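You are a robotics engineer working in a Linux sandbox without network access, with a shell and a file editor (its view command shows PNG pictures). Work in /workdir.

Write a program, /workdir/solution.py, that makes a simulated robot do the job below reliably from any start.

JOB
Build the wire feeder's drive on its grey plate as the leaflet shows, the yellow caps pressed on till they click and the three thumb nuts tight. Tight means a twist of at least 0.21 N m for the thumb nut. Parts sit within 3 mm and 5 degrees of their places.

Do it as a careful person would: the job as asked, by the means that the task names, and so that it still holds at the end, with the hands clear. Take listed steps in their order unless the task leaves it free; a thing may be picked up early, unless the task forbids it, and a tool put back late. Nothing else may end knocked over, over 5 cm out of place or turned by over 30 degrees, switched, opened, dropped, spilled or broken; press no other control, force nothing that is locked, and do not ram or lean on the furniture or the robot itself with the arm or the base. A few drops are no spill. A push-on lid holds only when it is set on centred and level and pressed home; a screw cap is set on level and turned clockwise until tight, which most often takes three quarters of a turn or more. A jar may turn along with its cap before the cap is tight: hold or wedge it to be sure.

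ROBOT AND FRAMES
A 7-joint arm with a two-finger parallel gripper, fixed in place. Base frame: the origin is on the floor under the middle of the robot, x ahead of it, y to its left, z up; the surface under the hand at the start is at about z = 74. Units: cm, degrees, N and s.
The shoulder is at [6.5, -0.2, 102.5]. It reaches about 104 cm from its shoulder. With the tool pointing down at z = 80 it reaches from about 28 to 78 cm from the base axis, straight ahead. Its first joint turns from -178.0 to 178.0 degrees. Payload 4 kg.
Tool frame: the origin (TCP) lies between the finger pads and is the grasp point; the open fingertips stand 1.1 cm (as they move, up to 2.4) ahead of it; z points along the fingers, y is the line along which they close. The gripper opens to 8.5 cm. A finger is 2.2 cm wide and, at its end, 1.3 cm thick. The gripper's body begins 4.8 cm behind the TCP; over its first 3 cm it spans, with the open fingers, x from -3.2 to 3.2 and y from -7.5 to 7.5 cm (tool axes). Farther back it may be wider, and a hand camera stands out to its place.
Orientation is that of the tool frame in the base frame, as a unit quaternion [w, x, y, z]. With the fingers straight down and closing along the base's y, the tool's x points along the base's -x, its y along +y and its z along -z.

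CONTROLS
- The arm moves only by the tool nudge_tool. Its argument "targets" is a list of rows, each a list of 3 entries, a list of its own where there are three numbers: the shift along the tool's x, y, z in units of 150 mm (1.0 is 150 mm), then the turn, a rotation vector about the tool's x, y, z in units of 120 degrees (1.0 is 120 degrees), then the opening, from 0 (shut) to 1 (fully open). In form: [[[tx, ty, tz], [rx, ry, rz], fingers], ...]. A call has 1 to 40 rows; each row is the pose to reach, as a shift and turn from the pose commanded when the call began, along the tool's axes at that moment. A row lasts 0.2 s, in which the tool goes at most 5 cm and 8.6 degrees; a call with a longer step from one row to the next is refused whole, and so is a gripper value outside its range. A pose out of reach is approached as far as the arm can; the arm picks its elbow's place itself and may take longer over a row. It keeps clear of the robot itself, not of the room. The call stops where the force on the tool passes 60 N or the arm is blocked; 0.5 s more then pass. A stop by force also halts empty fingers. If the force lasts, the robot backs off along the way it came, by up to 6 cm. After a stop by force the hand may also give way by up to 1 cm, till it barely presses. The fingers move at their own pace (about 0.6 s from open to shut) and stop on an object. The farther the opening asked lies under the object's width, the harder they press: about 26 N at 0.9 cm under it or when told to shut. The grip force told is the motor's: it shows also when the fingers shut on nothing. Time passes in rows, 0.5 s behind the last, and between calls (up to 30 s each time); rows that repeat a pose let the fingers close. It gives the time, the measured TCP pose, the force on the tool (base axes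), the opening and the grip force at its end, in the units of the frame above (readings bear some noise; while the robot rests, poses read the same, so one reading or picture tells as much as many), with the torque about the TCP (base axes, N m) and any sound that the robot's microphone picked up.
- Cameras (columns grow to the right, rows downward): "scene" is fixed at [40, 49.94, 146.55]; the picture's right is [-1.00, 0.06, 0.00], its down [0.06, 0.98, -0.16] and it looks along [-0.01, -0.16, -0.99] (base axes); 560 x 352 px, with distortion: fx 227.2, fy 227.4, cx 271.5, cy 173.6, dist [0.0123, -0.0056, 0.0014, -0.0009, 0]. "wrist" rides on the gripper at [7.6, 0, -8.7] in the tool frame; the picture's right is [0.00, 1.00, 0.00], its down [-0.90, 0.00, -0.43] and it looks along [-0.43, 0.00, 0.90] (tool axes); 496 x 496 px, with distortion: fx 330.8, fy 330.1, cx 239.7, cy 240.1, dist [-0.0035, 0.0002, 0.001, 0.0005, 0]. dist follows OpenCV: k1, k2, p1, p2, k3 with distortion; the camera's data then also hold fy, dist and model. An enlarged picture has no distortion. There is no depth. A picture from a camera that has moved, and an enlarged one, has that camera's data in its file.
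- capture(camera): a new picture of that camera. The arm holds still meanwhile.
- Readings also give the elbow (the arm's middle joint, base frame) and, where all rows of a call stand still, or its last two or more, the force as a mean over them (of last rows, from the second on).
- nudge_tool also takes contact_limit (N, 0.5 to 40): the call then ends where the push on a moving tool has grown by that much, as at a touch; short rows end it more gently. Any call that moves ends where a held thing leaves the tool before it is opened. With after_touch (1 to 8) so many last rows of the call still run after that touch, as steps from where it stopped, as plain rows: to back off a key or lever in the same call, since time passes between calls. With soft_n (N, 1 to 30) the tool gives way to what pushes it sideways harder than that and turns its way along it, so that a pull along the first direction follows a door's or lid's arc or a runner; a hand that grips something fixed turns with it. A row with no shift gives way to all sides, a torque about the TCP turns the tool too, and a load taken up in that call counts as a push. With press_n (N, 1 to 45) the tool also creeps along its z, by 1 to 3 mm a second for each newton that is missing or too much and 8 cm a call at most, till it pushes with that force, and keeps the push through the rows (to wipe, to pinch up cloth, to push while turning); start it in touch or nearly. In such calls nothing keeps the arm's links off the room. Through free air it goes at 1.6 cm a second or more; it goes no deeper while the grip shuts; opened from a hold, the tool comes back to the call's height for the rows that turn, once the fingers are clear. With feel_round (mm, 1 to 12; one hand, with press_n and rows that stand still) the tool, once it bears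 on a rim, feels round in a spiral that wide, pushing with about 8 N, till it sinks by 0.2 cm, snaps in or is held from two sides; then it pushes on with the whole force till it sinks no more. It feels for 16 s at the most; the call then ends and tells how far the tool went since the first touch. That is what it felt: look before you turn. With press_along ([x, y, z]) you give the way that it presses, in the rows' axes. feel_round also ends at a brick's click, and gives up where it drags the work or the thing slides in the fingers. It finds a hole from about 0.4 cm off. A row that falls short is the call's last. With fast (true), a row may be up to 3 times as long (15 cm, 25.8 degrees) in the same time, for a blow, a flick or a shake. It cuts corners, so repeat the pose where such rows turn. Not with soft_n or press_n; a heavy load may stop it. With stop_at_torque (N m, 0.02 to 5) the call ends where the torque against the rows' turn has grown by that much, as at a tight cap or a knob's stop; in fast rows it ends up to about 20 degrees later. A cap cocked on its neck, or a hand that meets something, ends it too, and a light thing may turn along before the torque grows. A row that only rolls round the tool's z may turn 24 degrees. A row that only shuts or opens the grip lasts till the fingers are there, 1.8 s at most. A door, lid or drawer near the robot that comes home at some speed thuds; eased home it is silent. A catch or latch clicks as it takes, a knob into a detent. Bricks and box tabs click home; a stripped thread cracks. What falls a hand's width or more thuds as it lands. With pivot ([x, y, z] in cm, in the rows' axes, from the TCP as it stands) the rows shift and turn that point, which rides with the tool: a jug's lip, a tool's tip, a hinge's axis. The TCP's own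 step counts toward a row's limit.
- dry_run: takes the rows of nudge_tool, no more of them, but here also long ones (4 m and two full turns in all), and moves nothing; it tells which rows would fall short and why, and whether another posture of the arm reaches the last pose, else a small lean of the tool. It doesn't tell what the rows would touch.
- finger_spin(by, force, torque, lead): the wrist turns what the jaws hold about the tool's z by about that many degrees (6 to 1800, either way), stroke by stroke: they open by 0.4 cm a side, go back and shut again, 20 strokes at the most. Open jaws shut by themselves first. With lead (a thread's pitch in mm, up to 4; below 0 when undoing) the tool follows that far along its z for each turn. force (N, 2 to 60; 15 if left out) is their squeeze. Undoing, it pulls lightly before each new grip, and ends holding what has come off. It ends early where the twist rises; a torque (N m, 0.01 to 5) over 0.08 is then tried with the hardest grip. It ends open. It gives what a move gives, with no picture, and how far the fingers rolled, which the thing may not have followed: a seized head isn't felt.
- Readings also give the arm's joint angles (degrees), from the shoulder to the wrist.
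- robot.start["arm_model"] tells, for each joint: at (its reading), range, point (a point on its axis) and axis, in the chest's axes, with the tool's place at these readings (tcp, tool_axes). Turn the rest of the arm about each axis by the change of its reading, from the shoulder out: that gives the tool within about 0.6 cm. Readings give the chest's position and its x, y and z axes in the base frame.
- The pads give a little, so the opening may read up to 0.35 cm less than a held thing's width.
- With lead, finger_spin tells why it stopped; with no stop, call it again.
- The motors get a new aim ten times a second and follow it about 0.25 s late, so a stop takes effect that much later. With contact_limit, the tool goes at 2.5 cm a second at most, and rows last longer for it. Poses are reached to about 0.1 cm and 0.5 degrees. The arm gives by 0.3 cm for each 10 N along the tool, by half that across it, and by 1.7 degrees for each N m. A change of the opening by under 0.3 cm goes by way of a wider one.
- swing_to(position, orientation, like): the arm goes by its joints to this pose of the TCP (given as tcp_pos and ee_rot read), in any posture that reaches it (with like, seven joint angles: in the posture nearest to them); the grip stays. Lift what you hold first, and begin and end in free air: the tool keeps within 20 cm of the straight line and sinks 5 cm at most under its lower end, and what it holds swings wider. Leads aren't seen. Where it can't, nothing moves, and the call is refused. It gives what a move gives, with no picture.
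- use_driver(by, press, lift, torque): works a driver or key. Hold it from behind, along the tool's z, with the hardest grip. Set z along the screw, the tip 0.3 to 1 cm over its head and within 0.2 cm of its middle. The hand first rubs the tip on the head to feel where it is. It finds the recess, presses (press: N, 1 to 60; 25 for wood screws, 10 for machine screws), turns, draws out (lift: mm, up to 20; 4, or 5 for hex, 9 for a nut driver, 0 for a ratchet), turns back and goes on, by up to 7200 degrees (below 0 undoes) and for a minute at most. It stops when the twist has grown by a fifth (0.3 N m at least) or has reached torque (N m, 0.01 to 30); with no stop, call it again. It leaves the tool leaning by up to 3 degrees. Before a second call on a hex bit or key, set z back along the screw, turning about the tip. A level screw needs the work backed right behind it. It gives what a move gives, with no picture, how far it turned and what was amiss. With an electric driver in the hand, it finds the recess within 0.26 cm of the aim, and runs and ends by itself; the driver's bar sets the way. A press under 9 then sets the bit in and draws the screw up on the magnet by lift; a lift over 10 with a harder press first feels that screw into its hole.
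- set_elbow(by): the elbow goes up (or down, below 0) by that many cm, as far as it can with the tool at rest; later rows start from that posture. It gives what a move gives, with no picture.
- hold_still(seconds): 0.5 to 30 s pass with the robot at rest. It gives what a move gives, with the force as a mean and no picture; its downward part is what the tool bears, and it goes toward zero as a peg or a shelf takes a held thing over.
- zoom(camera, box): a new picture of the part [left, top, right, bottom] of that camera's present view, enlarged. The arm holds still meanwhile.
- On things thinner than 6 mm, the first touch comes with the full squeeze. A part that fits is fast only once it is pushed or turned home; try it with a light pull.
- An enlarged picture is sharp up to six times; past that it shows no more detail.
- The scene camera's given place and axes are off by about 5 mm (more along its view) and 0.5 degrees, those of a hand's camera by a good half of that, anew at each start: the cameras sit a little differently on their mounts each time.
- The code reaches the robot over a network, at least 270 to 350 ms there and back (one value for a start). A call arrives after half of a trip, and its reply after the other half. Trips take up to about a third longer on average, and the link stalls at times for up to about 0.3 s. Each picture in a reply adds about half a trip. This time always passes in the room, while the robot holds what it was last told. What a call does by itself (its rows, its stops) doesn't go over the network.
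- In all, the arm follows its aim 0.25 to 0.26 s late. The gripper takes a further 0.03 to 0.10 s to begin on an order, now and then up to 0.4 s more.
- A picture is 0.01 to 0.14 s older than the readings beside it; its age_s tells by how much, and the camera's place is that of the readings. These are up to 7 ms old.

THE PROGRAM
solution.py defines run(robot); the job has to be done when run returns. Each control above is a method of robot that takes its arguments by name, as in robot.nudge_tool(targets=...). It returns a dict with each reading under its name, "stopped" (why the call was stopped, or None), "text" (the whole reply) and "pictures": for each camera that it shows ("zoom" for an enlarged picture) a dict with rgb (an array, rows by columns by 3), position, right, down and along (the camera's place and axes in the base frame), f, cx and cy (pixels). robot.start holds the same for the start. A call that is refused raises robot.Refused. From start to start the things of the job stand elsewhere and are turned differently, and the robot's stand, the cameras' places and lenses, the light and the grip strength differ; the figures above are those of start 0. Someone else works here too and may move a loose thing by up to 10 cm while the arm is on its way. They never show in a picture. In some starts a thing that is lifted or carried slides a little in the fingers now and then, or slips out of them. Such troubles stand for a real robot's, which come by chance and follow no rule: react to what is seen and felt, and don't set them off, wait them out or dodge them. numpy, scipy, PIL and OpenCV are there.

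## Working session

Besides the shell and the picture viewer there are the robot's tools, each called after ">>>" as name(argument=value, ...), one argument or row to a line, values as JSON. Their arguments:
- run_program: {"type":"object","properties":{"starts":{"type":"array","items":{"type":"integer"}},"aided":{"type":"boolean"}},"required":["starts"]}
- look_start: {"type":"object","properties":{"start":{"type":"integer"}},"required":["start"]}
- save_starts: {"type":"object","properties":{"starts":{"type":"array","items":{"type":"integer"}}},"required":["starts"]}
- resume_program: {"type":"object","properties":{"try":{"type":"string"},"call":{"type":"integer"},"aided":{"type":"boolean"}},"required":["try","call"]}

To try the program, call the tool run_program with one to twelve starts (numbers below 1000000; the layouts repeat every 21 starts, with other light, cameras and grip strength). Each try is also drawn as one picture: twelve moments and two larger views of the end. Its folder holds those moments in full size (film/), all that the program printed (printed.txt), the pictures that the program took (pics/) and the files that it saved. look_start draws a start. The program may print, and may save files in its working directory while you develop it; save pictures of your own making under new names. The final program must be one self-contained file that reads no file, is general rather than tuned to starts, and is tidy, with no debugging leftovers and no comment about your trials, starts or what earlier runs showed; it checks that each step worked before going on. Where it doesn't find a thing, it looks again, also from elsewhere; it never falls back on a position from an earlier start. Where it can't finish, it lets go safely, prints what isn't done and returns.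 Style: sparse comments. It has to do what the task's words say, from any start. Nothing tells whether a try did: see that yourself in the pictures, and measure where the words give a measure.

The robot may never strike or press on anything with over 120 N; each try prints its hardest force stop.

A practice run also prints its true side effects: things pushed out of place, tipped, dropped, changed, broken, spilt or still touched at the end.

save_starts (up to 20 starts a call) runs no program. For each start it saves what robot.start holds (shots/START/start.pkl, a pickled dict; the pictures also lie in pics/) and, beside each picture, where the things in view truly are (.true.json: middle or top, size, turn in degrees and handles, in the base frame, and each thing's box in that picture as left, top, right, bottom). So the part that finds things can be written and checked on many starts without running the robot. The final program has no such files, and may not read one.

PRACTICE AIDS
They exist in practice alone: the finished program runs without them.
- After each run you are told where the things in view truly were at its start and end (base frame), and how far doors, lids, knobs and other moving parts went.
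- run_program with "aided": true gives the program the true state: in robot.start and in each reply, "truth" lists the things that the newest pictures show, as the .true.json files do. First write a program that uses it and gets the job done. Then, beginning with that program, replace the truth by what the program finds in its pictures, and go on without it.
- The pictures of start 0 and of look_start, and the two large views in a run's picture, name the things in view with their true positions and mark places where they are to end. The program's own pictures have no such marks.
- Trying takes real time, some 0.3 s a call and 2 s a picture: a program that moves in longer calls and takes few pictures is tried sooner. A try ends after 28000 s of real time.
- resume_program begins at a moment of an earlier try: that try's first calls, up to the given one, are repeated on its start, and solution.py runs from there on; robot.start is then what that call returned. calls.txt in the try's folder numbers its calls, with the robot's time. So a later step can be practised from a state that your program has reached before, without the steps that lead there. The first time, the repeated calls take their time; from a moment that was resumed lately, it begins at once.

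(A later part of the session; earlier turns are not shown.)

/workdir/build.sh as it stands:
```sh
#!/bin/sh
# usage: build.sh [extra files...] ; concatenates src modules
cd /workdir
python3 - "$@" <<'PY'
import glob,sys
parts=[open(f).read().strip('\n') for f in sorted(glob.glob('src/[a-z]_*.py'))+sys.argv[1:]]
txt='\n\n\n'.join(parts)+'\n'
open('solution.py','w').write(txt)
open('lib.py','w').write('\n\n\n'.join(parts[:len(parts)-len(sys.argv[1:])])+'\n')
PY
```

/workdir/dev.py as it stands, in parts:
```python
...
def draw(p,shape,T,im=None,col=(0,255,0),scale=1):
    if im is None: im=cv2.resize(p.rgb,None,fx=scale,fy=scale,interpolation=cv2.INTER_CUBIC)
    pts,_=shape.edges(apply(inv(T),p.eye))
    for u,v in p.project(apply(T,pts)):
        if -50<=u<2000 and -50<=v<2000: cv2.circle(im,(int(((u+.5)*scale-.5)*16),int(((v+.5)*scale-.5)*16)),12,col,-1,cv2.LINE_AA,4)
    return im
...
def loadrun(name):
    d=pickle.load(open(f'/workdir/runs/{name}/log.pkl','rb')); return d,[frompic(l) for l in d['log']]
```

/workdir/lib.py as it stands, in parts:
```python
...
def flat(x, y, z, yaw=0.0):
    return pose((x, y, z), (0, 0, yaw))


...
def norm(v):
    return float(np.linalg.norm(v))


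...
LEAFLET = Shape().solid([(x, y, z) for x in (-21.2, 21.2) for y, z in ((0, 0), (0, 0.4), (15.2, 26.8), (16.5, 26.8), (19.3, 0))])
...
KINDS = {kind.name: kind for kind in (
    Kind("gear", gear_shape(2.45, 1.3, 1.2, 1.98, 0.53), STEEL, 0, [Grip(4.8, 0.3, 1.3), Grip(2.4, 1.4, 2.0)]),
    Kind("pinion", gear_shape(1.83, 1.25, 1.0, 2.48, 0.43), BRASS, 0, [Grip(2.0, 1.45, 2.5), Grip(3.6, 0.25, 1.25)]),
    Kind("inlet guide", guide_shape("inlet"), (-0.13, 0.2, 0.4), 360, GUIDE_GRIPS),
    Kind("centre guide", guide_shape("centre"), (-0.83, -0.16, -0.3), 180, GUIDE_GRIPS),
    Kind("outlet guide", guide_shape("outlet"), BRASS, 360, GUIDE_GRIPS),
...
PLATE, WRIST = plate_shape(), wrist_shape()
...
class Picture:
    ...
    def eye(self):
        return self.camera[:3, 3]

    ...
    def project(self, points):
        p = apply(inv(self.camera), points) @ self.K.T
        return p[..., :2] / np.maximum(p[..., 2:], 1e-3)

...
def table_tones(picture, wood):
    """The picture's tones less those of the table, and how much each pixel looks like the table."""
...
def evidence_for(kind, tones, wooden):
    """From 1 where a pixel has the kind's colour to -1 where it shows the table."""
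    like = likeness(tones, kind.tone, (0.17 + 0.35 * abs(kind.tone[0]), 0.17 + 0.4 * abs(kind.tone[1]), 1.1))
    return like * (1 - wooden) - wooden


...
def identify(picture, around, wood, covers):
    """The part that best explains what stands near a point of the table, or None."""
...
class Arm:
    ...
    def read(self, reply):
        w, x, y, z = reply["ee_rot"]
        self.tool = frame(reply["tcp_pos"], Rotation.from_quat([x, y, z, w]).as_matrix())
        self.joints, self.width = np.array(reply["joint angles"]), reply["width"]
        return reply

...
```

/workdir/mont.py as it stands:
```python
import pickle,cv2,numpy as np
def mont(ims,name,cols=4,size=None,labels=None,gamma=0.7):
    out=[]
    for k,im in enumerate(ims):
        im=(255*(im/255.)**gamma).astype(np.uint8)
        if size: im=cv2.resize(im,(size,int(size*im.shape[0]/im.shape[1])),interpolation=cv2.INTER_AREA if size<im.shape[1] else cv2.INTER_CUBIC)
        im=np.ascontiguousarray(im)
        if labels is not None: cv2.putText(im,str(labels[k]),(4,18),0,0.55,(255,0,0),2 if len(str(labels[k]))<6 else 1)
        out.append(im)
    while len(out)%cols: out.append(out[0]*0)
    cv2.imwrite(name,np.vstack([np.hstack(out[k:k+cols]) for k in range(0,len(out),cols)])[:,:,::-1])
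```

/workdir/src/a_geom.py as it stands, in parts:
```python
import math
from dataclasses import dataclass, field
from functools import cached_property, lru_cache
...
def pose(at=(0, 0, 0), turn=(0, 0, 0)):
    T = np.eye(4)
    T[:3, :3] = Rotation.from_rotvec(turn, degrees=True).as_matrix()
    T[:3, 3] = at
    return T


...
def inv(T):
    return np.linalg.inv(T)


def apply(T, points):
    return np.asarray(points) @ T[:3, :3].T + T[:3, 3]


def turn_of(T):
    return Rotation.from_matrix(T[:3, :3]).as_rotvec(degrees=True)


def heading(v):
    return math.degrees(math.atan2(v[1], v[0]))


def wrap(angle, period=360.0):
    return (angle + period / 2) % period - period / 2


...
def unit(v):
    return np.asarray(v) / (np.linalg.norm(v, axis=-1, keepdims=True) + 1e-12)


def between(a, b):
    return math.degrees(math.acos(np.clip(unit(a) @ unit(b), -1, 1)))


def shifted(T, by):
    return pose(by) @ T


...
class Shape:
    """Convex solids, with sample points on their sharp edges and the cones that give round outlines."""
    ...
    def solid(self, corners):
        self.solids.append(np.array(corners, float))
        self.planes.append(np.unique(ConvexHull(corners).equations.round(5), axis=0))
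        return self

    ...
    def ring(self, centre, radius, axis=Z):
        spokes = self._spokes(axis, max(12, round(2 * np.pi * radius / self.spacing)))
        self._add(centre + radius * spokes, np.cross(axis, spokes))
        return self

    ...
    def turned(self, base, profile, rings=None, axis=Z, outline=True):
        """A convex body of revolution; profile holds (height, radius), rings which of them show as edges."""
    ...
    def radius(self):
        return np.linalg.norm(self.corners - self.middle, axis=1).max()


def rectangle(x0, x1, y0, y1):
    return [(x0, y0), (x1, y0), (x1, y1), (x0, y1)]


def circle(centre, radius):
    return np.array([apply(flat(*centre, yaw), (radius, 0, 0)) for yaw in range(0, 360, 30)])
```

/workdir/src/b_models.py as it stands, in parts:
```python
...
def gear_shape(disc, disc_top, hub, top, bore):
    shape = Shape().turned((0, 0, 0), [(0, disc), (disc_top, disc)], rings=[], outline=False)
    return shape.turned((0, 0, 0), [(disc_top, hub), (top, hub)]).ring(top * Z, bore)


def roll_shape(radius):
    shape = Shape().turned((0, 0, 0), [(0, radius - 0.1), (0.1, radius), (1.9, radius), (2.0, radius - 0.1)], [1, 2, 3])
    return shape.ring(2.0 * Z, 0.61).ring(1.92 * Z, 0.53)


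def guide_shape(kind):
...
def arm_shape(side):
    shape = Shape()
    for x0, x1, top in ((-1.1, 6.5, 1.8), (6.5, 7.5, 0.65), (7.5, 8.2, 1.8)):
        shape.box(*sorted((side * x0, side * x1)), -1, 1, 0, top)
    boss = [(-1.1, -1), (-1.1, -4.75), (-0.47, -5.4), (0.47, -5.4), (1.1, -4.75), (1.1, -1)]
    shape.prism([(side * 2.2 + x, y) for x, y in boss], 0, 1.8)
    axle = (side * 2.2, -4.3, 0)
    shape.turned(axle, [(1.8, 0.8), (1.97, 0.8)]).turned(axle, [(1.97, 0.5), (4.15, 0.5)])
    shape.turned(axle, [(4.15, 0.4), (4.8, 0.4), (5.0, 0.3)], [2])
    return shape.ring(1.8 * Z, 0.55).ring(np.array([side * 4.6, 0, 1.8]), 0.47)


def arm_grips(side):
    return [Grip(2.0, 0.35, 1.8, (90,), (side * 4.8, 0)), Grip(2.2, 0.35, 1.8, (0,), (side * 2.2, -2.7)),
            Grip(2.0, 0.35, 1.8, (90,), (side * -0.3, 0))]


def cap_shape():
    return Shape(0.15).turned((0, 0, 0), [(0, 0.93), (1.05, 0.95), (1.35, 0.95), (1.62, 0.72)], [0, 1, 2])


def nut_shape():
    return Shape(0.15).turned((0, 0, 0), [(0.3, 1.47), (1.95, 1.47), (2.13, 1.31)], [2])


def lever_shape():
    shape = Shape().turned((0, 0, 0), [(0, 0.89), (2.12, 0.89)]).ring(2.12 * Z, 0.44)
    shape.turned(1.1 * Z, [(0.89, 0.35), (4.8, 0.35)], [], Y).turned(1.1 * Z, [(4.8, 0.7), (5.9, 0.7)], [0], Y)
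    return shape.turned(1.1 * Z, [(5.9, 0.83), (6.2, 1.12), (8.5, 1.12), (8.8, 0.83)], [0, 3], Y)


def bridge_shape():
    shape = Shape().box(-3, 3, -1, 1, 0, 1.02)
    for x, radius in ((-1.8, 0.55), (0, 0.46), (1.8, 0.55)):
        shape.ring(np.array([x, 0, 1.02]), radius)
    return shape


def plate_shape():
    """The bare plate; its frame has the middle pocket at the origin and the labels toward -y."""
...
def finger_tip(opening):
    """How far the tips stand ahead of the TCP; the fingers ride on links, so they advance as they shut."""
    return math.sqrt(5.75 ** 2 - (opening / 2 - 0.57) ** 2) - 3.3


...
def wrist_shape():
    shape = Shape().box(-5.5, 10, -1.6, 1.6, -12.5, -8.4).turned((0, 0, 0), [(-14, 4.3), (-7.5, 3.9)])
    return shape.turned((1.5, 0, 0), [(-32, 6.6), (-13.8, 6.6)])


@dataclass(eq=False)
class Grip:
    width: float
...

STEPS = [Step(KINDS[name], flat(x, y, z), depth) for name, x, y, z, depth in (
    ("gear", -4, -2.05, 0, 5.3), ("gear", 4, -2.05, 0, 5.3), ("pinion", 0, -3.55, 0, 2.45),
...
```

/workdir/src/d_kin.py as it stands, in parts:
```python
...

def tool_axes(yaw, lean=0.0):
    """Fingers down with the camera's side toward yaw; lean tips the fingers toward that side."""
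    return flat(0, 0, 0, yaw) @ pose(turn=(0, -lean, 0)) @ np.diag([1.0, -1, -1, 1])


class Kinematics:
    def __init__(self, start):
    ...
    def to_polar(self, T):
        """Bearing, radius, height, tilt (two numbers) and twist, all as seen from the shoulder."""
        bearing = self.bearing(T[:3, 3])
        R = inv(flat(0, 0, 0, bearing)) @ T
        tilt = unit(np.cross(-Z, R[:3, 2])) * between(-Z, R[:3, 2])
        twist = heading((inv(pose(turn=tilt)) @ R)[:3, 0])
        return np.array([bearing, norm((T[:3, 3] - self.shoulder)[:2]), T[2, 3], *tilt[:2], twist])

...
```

View /workdir/runs/015_start2/film.png

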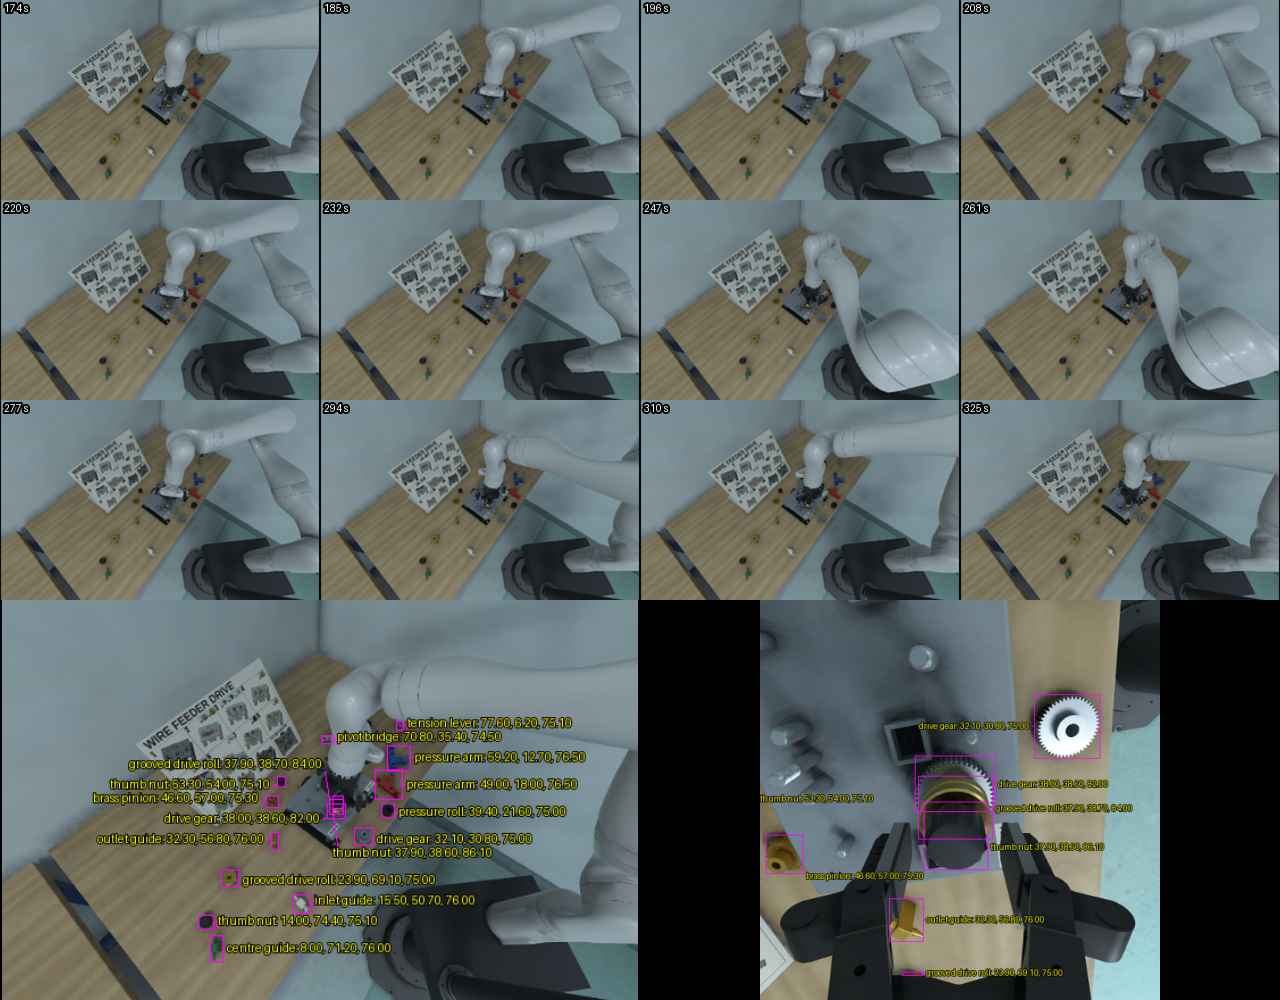

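```bash
cd /workdir && cat > solution.py <<'E'
import numpy as np
from scipy.spatial.transform import Rotation
D=open('debug.txt','w')
def run(robot):
    def show(r,tag=''):
        w,x,y,z=r['ee_rot']; R=Rotation.from_quat([x,y,z,w]).as_matrix()
        print(tag,r['time'],'z',r['tcp_pos'][2],'yaw %.1f'%np.degrees(np.arctan2(R[1,0],R[0,0])),'Fz',r['ft_force'][2],'M',r['moment'][2],'w',r['width'],r['finger_force'],(r['stopped'] or '')[:70],r['text'].split('chest axes')[1][54:].replace('\n',' | ')[:200] if tag else '',file=D,flush=True)
        return r
    def go(turn, dz, opening, step=22, rest=0, **o):
        n=max(1,int(np.ceil(abs(turn)/step)))
        rows=[[[0,0,dz/15*k/n],[0,0,turn/120*k/n],opening/8.5] for k in range(1,n+1)]
        return show(robot.nudge_tool(targets=rows+rows[-1:]*rest,**o))
    def truth():
        r=robot.capture(camera='wrist')
        print('TRUTH',[t for t in r['truth'] if 'nut' in str(t)][:1],file=D,flush=True)
    truth()
    go(0,0.5,3.5); go(0,0,0,rest=1)
    for i in range(3): go(-3,0,0,step=1)
    go(-31,0,0,step=4); go(0,0,3.5,rest=1); truth(); go(0,0,0,rest=1)
    for i in range(8): go(4,0,0,step=2)
    for i in range(16): go(2,0,0,step=1)
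    go(0,0,3.5,rest=1); truth()
    for f,tq in ((60,0.3),(60,0.5)):
        show(robot.finger_spin(by=30,force=f,torque=tq,lead=1.0),'spin'); truth()
    go(0,0,0,rest=1); go(-60,0,0,step=4); go(0,0,3.5,rest=1); truth()
    show(robot.finger_spin(by=120,force=15,torque=0.3,lead=1.0),'spin'); truth()
E
```

```text
(no output)
```

>>> resume_program(
  try="014_start2",
  call=140,
  aided=true,
)

```text
start 2: the program ran to its end; ended at 384 s after 46 calls; force stops 0; side effects: none; picture: runs/016_start2/film.png
truly, at the start (base frame, cm): brass pinion middle [46.6, 57.0, 75.3], turned 148.0 degrees; drive gear middle [32.1, 30.8, 75.0], turned -119.0 degrees; grooved drive roll middle [23.9, 69.1, 75.0], turned -15.0 degrees; drive gear middle [35.2, 68.7, 75.0], turned -76.0 degrees; grooved drive roll middle [26.7, 52.9, 75.0], turned 14.0 degrees; inlet guide middle [15.5, 50.7, 76.0], turned 40.0 degrees; centre guide middle [8.0, 71.2, 76.0], turned 0.0 degrees; outlet guide middle [32.3, 56.8, 76.0], turned 1.0 degrees; pressure arm middle [49.0, 18.0, 76.5], turned 41.0 degrees; pressure roll middle [75.7, 20.3, 75.0], turned -62.0 degrees; tension lever middle [59.1, 26.7, 75.1], turned 60.0 degrees; pressure arm middle [59.2, 12.7, 76.5], turned -9.0 degrees; pressure roll middle [39.4, 21.6, 75.0], turned -83.0 degrees; tension lever middle [77.6, 6.2, 75.1], turned -117.0 degrees; pivot bridge middle [70.8, 35.4, 74.5], turned -81.0 degrees; retaining cap middle [70.6, 24.3, 74.8], turned 5.0 degrees
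truly, at the end (base frame, cm): brass pinion middle [46.6, 57.0, 75.3], turned 148.0 degrees; drive gear middle [32.1, 30.8, 75.0], turned -119.0 degrees; grooved drive roll middle [23.9, 69.1, 75.0], turned -15.0 degrees; drive gear middle [38.0, 38.6, 82.0], turned -20.0 degrees; grooved drive roll middle [37.9, 38.7, 84.0], turned -12.0 degrees; inlet guide middle [15.5, 50.7, 76.0], turned 40.0 degrees; centre guide middle [8.0, 71.2, 76.0], turned 0.0 degrees; outlet guide middle [32.3, 56.8, 76.0], turned 1.0 degrees; pressure arm middle [49.0, 18.0, 76.5], turned 41.0 degrees; pressure arm middle [59.2, 12.7, 76.5], turned -9.0 degrees; pressure roll middle [39.4, 21.6, 75.0], turned -83.0 degrees; tension lever middle [77.6, 6.2, 75.1], turned -117.0 degrees; pivot bridge middle [70.8, 35.4, 74.5], turned -81.0 degrees; thumb nut middle [37.9, 38.6, 86.1], turned 158.0 degrees; thumb nut middle [53.3, 54.0, 75.1], turned -29.0 degrees; thumb nut middle [14.0, 74.4, 75.1], turned -50.0 degrees
```

```bash
cd /workdir && cat runs/016_start2/debug.txt | cut -c1-330
```

```text
TRUTH [{'name': 'thumb nut', 'centre': [37.9, 38.6, 86.1], 'size': [2.9, 2.9, 2.2], 'yaw': 178.0, 'tilt': 0, 'foot_top_z': [85.0, 87.2]}]
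 298.2 z 88.03 yaw 69.6 Fz 0.5 M 0.01 w 3.49 0.1  
 299.7 z 88.09 yaw 70.2 Fz 0.6 M 0.02 w 2.82 21.7  
 301.2 z 88.09 yaw 72.8 Fz 2.4 M -0.11 w 2.82 21.8  
 302.8 z 88.09 yaw 75.7 Fz 1.2 M -0.07 w 2.81 21.9  
 304.2 z 88.09 yaw 78.8 Fz 0.2 M -0.08 w 2.81 21.2  
 306.7 z 88.1 yaw 110.0 Fz 0.8 M -0.01 w 2.81 21.3  
 308.2 z 88.09 yaw 110.0 Fz 0.5 M 0.04 w 3.53 0.0  
TRUTH [{'name': 'thumb nut', 'centre': [37.9, 38.6, 86.1], 'size': [2.9, 2.9, 2.2], 'yaw': -143.0, 'tilt': 0, 'foot_top_z': [85.0, 87.2]}]
 310.4 z 88.13 yaw 110.1 Fz 0.6 M -0.02 w 2.82 22.1  
 311.8 z 88.13 yaw 106.3 Fz 0.0 M 0.05 w 2.82 21.8  
 313.0 z 88.12 yaw 102.2 Fz 0.1 M 0.0 w 2.82 21.8  
 314.4 z 88.12 yaw 98.0 Fz 1.1 M 0.0 w 2.82 22.2  
 315.7 z 88.12 yaw 93.6 Fz -0.2 M 0.05 w 2.82 22.3  
 317.0 z 88.12 yaw 90.1 Fz -0.1 M 0.01 w 2.82 22.4  
 318.4 z 88.11 yaw 86.1 Fz -0.3 M -0.01 w 2.82 22.2  
 319.7 z 88.11 yaw 82.1 Fz 0.1 M 0.02 w 2.82 22.0  
 321.0 z 88.11 yaw 78.1 Fz 0.6 M 0.03 w 2.82 22.2  
 322.4 z 88.11 yaw 76.1 Fz 1.2 M 0.11 w 2.82 21.6  
 323.6 z 88.11 yaw 74.1 Fz 0.1 M 0.1 w 2.82 20.9  
 325.0 z 88.11 yaw 72.3 Fz 0.4 M 0.11 w 2.82 22.3  
 326.3 z 88.11 yaw 70.4 Fz -0.3 M 0.18 w 2.82 21.5  
 327.6 z 88.11 yaw 68.4 Fz 0.3 M 0.11 w 2.82 22.3  
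 328.9 z 88.11 yaw 66.2 Fz 0.1 M 0.15 w 2.82 21.8  
 330.1 z 88.11 yaw 64.4 Fz -1.2 M 0.19 w 2.82 22.1  
 331.4 z 88.11 yaw 62.4 Fz -0.2 M 0.27 w 2.82 22.1  
 332.7 z 88.11 yaw 60.4 Fz -1.0 M 0.26 w 2.82 21.8  
 334.1 z 88.11 yaw 58.6 Fz 0.5 M 0.36 w 2.82 21.8  
 335.4 z 88.11 yaw 56.6 Fz 0.3 M 0.34 w 2.82 21.2  
 336.6 z 88.11 yaw 54.6 Fz -0.1 M 0.45 w 2.82 21.9  
 338.1 z 88.1 yaw 52.5 Fz 0.5 M 0.47 w 2.84 21.8  
 339.4 z 88.1 yaw 50.7 Fz -0.9 M 0.39 w 2.84 21.8  
 340.7 z 88.09 yaw 48.2 Fz 0.1 M 0.15 w 2.84 21.9  
 342.1 z 88.09 yaw 46.7 Fz -0.6 M 0.22 w 2.88 21.8  
 344.0 z 88.1 yaw 46.0 Fz -1.3 M 0.0 w 3.51 0.0  
TRUTH [{'name': 'thumb nut', 'centre': [37.9, 38.6, 86.1], 'size': [2.9, 2.9, 2.2], 'yaw': 159.0, 'tilt': 0, 'foot_top_z': [85.0, 87.2]}]
spin 358.5 z 88.04 yaw 16.9 Fz 0.1 M -0.01 w 4.42 0.1  fingers rolled: 30.0 | strokes: 2
TRUTH [{'name': 'thumb nut', 'centre': [37.9, 38.6, 86.1], 'size': [2.9, 2.9, 2.2], 'yaw': 158.0, 'tilt': 0, 'foot_top_z': [85.0, 87.2]}]
spin 365.3 z 88.07 yaw -13.4 Fz -0.3 M -0.03 w 4.42 0.0  fingers rolled: 30.0 | strokes: 1
TRUTH [{'name': 'thumb nut', 'centre': [37.9, 38.6, 86.1], 'size': [2.9, 2.9, 2.2], 'yaw': 158.0, 'tilt': 0, 'foot_top_z': [85.0, 87.2]}]
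 367.5 z 88.08 yaw -13.3 Fz -0.1 M 0.02 w 2.9 22.1  
 371.5 z 88.07 yaw 46.6 Fz 3.2 M -0.08 w 2.9 22.0  
 372.9 z 88.06 yaw 46.7 Fz 0.6 M -0.01 w 3.5 0.1  
TRUTH [{'name': 'thumb nut', 'centre': [37.9, 38.6, 86.1], 'size': [2.9, 2.9, 2.2], 'yaw': 159.0, 'tilt': 0, 'foot_top_z': [85.0, 87.2]}]
spin 383.0 z 88.05 yaw -73.2 Fz 0.4 M -0.04 w 4.39 0.0  fingers rolled: 120.0 | strokes: 2
TRUTH [{'name': 'thumb nut', 'centre': [37.9, 38.6, 86.1], 'size': [2.9, 2.9, 2.2], 'yaw': 158.0, 'tilt': 0, 'foot_top_z': [85.0, 87.2]}]
```

```bash
cd /workdir
cat > tmp/u4.py <<'E'
exec(open('/workdir/dev.py').read())
d,pics=loadrun('012_start7')
P=d['plate']; pt=np.array([41.3,52.5,P[2,3]-7])
ims=[];lab=[]
for p in pics:
    if p.l['n']<330 and norm(p.project(pt+Z)-248)<60 and p.K[0,0]>400:
        th=identify(p,pt,d['wood'],[p.hand,(PLATE,P),(LEAFLET,d['leaflet'])])
        print(p.l['n'],th and th.kind.name,getattr(p,'notes',None))
        if th: ims.append(draw(p,th.kind.shape,th.T)); ims.append(draw(p,KINDS['pinion'].shape,flat(*pt))); 
        tones,wooden=table_tones(p,d['wood']); ims.append(np.dstack([127+127*evidence_for(KINDS['pinion'],tones,wooden)]*3).astype(np.uint8)); ims.append(np.dstack([255*wooden]*3).astype(np.uint8))
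mont(ims,'tmp/a.png',cols=4,size=400)
E
python3 tmp/u4.py
```

```text
42 drive roll [('pinion', 673, 0.9, 0.93, 18198, 0.33), ('drive roll', 500, 0.56, 0.38, 9935, 0.56)]
```

View /workdir/tmp/a.png

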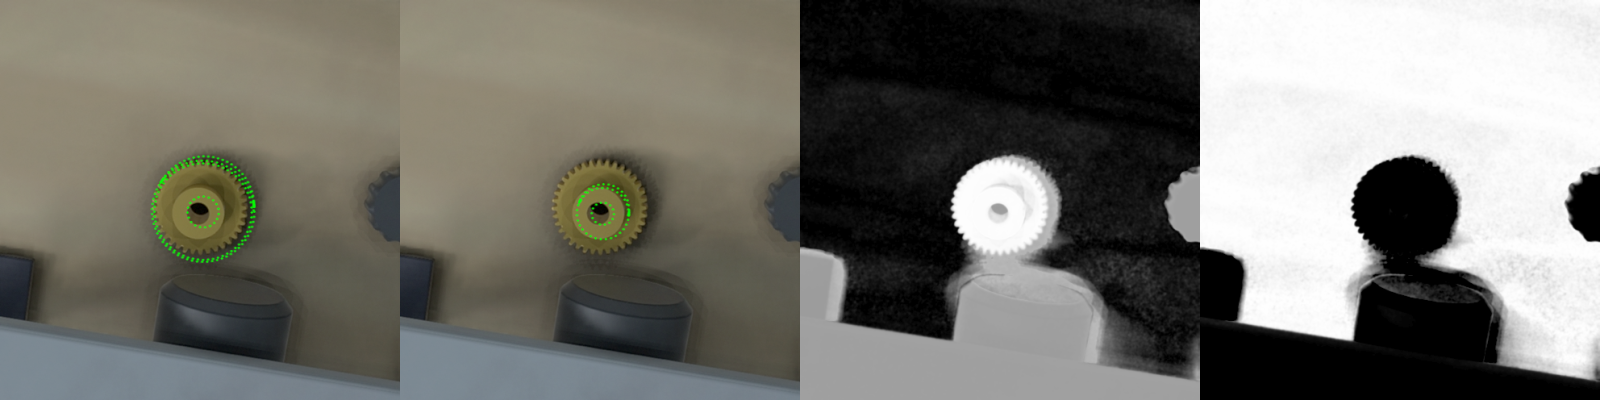

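```bash
cd /workdir && cp -r src src_v1 && python3 - <<'E'
s=open('src/a_geom.py').read()
s=s.replace("from dataclasses import dataclass, field","from dataclasses import dataclass, replace")
s=s.replace('''def shifted(T, by):
    return pose(by) @ T
''','''def turn_between(a, b):
    axis = np.cross(a, b)
    return (unit(axis) if norm(axis) > 1e-6 else X) * between(a, b)


def shifted(T, by):
    return pose(by) @ T


def backed(T, by):
    return T @ pose((0, 0, -by))


def blend(A, B, share):
    step = inv(A) @ B
    return A @ pose(step[:3, 3] * share, turn_of(step) * share)


def tool_axes(yaw, lean=0.0):
    """Fingers down with the camera's side toward yaw; lean tips the fingers toward that side."""
    return flat(0, 0, 0, yaw) @ pose(turn=(0, -lean, 0)) @ np.diag([1.0, -1, -1, 1])
''')
s=s.replace('''        return np.linalg.norm(self.corners - self.middle, axis=1).max()
''','''        return np.linalg.norm(self.corners - self.middle, axis=1).max()

    @cached_property
    def centre_of_mass(self):
        volumes = [ConvexHull(solid).volume for solid in self.solids]
        return np.average([solid.mean(0) for solid in self.solids], axis=0, weights=volumes)

    @cached_property
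    def rests(self):
        """The directions that can point up when it lies on a table, the most upright first."""
        planes = ConvexHull(self.corners).equations
        normals, heights = planes[:, :3], -planes[:, :3] @ self.centre_of_mass - planes[:, 3]
        stable = (normals @ (normals * heights[:, None]).T - heights[:, None]).max(0) < 1e-6
        found = [Z]
        for up in -normals[stable][np.argsort(heights[stable])]:
            if all(between(up, other) > 12 for other in found):
                found.append(up)
        return np.array(sorted(found, key=lambda up: -up[2]))

    def lying(self, up):
        """Its pose on the level z = 0 with that direction up and its middle over the origin."""
        T = pose(turn=turn_between(up, Z))
        return shifted(T, -np.r_[apply(T, self.middle)[:2], apply(T, self.corners)[:, 2].min()])
''')
open('src/a_geom.py','w').write(s)

s=open('src/d_kin.py').read()
s=s.replace('''def tool_axes(yaw, lean=0.0):
    """Fingers down with the camera's side toward yaw; lean tips the fingers toward that side."""
    return flat(0, 0, 0, yaw) @ pose(turn=(0, -lean, 0)) @ np.diag([1.0, -1, -1, 1])


''','')
s=s.replace("tilt = unit(np.cross(-Z, R[:3, 2])) * between(-Z, R[:3, 2])","tilt = turn_between(-Z, R[:3, 2])")
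open('src/d_kin.py','w').write(s)

s=open('src/b_models.py').read()
s=s.replace('''return shape.turned((0, 0, 0), [(disc_top, hub), (top, hub)]).ring(top * Z, bore)''','''return shape.turned((0, 0, 0), [(disc_top, hub), (top, hub)]).ring(top * Z, bore).ring(0 * Z, bore)''')
s=s.replace('''    return shape.ring(2.0 * Z, 0.61).ring(1.92 * Z, 0.53)''','''    return shape.ring(2.0 * Z, 0.61).ring(1.92 * Z, 0.53).ring(0 * Z, 0.61)''')
s=s.replace('''    return shape.ring(1.8 * Z, 0.55).ring(np.array([side * 4.6, 0, 1.8]), 0.47)


def arm_grips(side):
    return [Grip(2.0, 0.35, 1.8, (90,), (side * 4.8, 0)), Grip(2.2, 0.35, 1.8, (0,), (side * 2.2, -2.7)),
            Grip(2.0, 0.35, 1.8, (90,), (side * -0.3, 0))]
''','''    for z in (0, 1.8):
        shape.ring(z * Z, 0.55).ring(side * 4.6 * X + z * Z, 0.47)
    return shape
''')
s=s.replace('''(1.62, 0.72)], [0, 1, 2])''','''(1.62, 0.72)], [0, 1, 2]).ring(0 * Z, 0.5)''')
s=s.replace('''    return Shape(0.15).turned((0, 0, 0), [(0.3, 1.47), (1.95, 1.47), (2.13, 1.31)], [2])''','''    shape = Shape(0.15).turned((0, 0, 0), [(0.3, 1.47), (1.95, 1.47), (2.13, 1.31)], [2])
    return shape.turned((0, 0, 0), [(0, 1.0), (0.3, 1.0)], [], outline=False).ring(0 * Z, 0.45)''')
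s=s.replace('''.ring(2.12 * Z, 0.44)''','''.ring(2.12 * Z, 0.44).ring(0 * Z, 0.44)''')
s=s.replace('''        shape.ring(np.array([x, 0, 1.02]), radius)''','''        shape.ring(x * X, radius).ring(x * X + 1.02 * Z, radius)''')
i=s.index('@dataclass(eq=False)\nclass Grip')
s=s[:i]+'''class Pinch:
    """Where both pads can bear, as a value or a range for x, y and z: two flat faces, or the axis of a round part."""

    def __init__(self, width, *spans):
        self.width = width
        lengths = np.array([np.ptp(span) for span in spans])
        ticks = [np.linspace(np.min(span), np.max(span), 1 + math.ceil(length / 0.15)) for span, length in zip(spans, lengths)]
        self.patch = np.stack(np.meshgrid(*ticks), -1).reshape(-1, 3)
        self.size = max(1.0, lengths[lengths > 0].prod())
        across = np.eye(3)[lengths == 0]
        angles = np.radians(np.arange(0, 360, 180 if len(across) == 1 else 15))
        self.axes = np.outer(np.cos(angles), across[0]) + np.outer(np.sin(angles), across[-1])


@dataclass(eq=False)
class Grasp:
    width: float
    hold: np.ndarray            # the tool's pose on the part
    opening: float = 0.0
    rest: np.ndarray = None     # the side up with which the part is then set down; None if it is fitted


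@dataclass(eq=False)
class Kind:
    name: str
    shape: Shape
    tone: tuple     # log red/green, log blue/green and log green, less those of the table
    period: float   # the turn after which it looks the same again; 0 if it is round
    grasps: list    # those to fit it with
    pinches: list   # those to fetch it or turn it over with
    reversible: bool = False

    @cached_property
    def sides(self):
        """The ways it can lie that look different."""
        found = {}
        for up in self.shape.rests:
            turn = round(wrap(heading(up) + 1, self.period) / 12) if self.period and abs(up[2]) < 0.99 else 0
            if up[2] > -0.1 or not self.reversible:
                found.setdefault((round(between(up, Z) / 12), turn), up)
        return list(found.values())


@dataclass(eq=False)
class Thing:
    kind: Kind
    T: np.ndarray

    @property
    def middle(self):
        return apply(self.T, self.kind.shape.middle)

    @property
    def tilt(self):
        return between(self.T[:3, 2], Z)


@dataclass(eq=False)
class Step:
    kind: Kind
    place: np.ndarray   # in the plate's frame
    depth: float        # how far it goes down its pin or pocket


def from_above(width, tips, headings=range(0, 360, 15), x=0.0, aside=0.0):
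    """Grasps with the finger tips at that height on the part."""
    return [Grasp(width, flat(x, 0, tips + finger_tip(width)) @ tool_axes(yaw) @ pose((aside, 0, 0))) for yaw in headings]


def disc_pinches(diameter, low, high, height):
    return [Pinch(diameter, 0, 0, (low, high)), Pinch(height, (-0.7, 0.7), (-0.7, 0.7), height / 2)]


def guide_kind(name, tone, period, left, right):
    pinches = [Pinch(1.56, (-0.8, 0.8), 0, (0.1, 3.9)), Pinch(right - left, (left + right) / 2, (-0.25, 0.25), (2.75, 3.25)),
               Pinch(3.98, (-0.8, 0.8), (-0.7, 0.7), 2.0)]
    return Kind(f"{name} guide", guide_shape(name), tone, period, from_above(1.56, 2.3, (0, 180)), pinches)


def arm_kind(colour, tone, side):
    pinches = [Pinch(2.0, (side * 3.4, side * 6.5), 0, (0, 1.8)), Pinch(2.0, (-1.1, 1.1), 0, (0, 1.8)),
               Pinch(2.2, side * 2.2, (-4.7, -1.1), (0, 1.8)), Pinch(1.0, side * 2.2, -4.3, (2.0, 4.1)),
               Pinch(1.8, (side * -1.1, side * 6.5), (-1, 1), 0.9), Pinch(1.8, (side * 1.1, side * 3.3), (-3.4, -1), 0.9)]
    return Kind(f"{colour} arm", arm_shape(side), tone, 360, from_above(2.0, 0.35, (0, 180), side * 4.8), pinches)


TABLE_HEIGHT, PLATE_HEIGHT = 74.0, 7.0
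STEEL, BRASS = (-0.19, 0.27, 0.0), (0.06, -0.59, -0.2)
LEAFLET = Shape().solid([(x, y, z) for x in (-21.2, 21.2) for y, z in ((0, 0), (0, 0.4), (15.2, 26.8), (16.5, 26.8), (19.3, 0))])
PLATE, WRIST = plate_shape(), wrist_shape()
KINDS = {kind.name: kind for kind in (
    Kind("gear", gear_shape(2.45, 1.3, 1.2, 1.98, 0.53), STEEL, 0, from_above(4.7, 0.3),
         disc_pinches(4.7, 0, 1.3, 1.98) + [Pinch(2.4, 0, 0, (1.3, 2.0))]),
    Kind("pinion", gear_shape(1.83, 1.25, 1.0, 2.48, 0.43), BRASS, 0, from_above(2.0, 1.5),
         disc_pinches(3.55, 0, 1.25, 2.48) + [Pinch(2.0, 0, 0, (1.25, 2.48))]),
    guide_kind("inlet", (-0.13, 0.2, 0.4), 360, -2.4, 2.6),
    guide_kind("centre", (-0.83, -0.16, -0.3), 180, -2.6, 2.6),
    guide_kind("outlet", BRASS, 360, -2.6, 2.75),
    Kind("drive roll", roll_shape(2.0), (-0.05, -0.41, 0.0), 0, from_above(4.0, 0.6), disc_pinches(4.0, 0.1, 1.9, 2.0), True),
    arm_kind("red", (0.82, 0.19, -0.7), -1),
    arm_kind("blue", (-0.49, 0.8, -0.4), 1),
    Kind("bridge", bridge_shape(), STEEL, 180, from_above(2.0, 0.25, (0, 180)),
         [Pinch(2.0, (-3, 3), 0, (0, 1)), Pinch(6.0, 0, (-1, 1), (0, 1)), Pinch(1.0, (-3, 3), (-1, 1), 0.5)], True),
    Kind("pressure roll", roll_shape(1.8), (-0.23, 0.36, -1.2), 0, from_above(3.55, 0.9, aside=0.4),
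         disc_pinches(3.55, 0.1, 1.9, 2.0), True),
    Kind("cap", cap_shape(), (0.05, -0.95, 0.2), 0, from_above(1.9, 0.35), disc_pinches(1.9, 0, 1.35, 1.6)),
    Kind("lever", lever_shape(), (-0.19, 0.28, -0.45), 360,
         [grasp for tips in (0.5, 0.9, 1.3) for grasp in from_above(1.8, tips, (70, 90, 110, 250, 270, 290))],
         [Pinch(2.2, 0, (6.2, 8.5), 1.1), Pinch(0.7, 0, (1.0, 4.7), 1.1), Pinch(1.8, 0, 0, (0, 2.1))], True),
    Kind("nut", nut_shape(), (-0.2, 0.31, -0.9), 0, from_above(2.9, 0.7), disc_pinches(2.9, 0.3, 1.95, 2.15)),
)}

'''+s[s.index('STEPS = ['):]
open('src/b_models.py','w').write(s)
E
./build.sh; cat > tmp/u5.py <<'E'
exec(open('/workdir/dev.py').read())
for k in KINDS.values():
    print(k.name,k.shape.centre_of_mass,len(k.shape.rests),[np.round(u,2).tolist() for u in k.sides])
E
python3 tmp/u5.py
```

```text
Traceback (most recent call last):
  File "/workdir/tmp/u5.py", line 1, in <module>
    exec(open('/workdir/dev.py').read())
    ~~~~^^^^^^^^^^^^^^^^^^^^^^^^^^^^^^^^
  File "<string>", line 3, in <module>
  File "/workdir/lib.py", line 1084, in <module>
    class Grasp:
    ^^^^^^^^^^^^
  File "/workdir/lib.py", line 1085, in Grasp
    grip: Grip
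          ^^^^
NameError: name 'Grip' is not defined. Did you mean: 'Grasp'?
```

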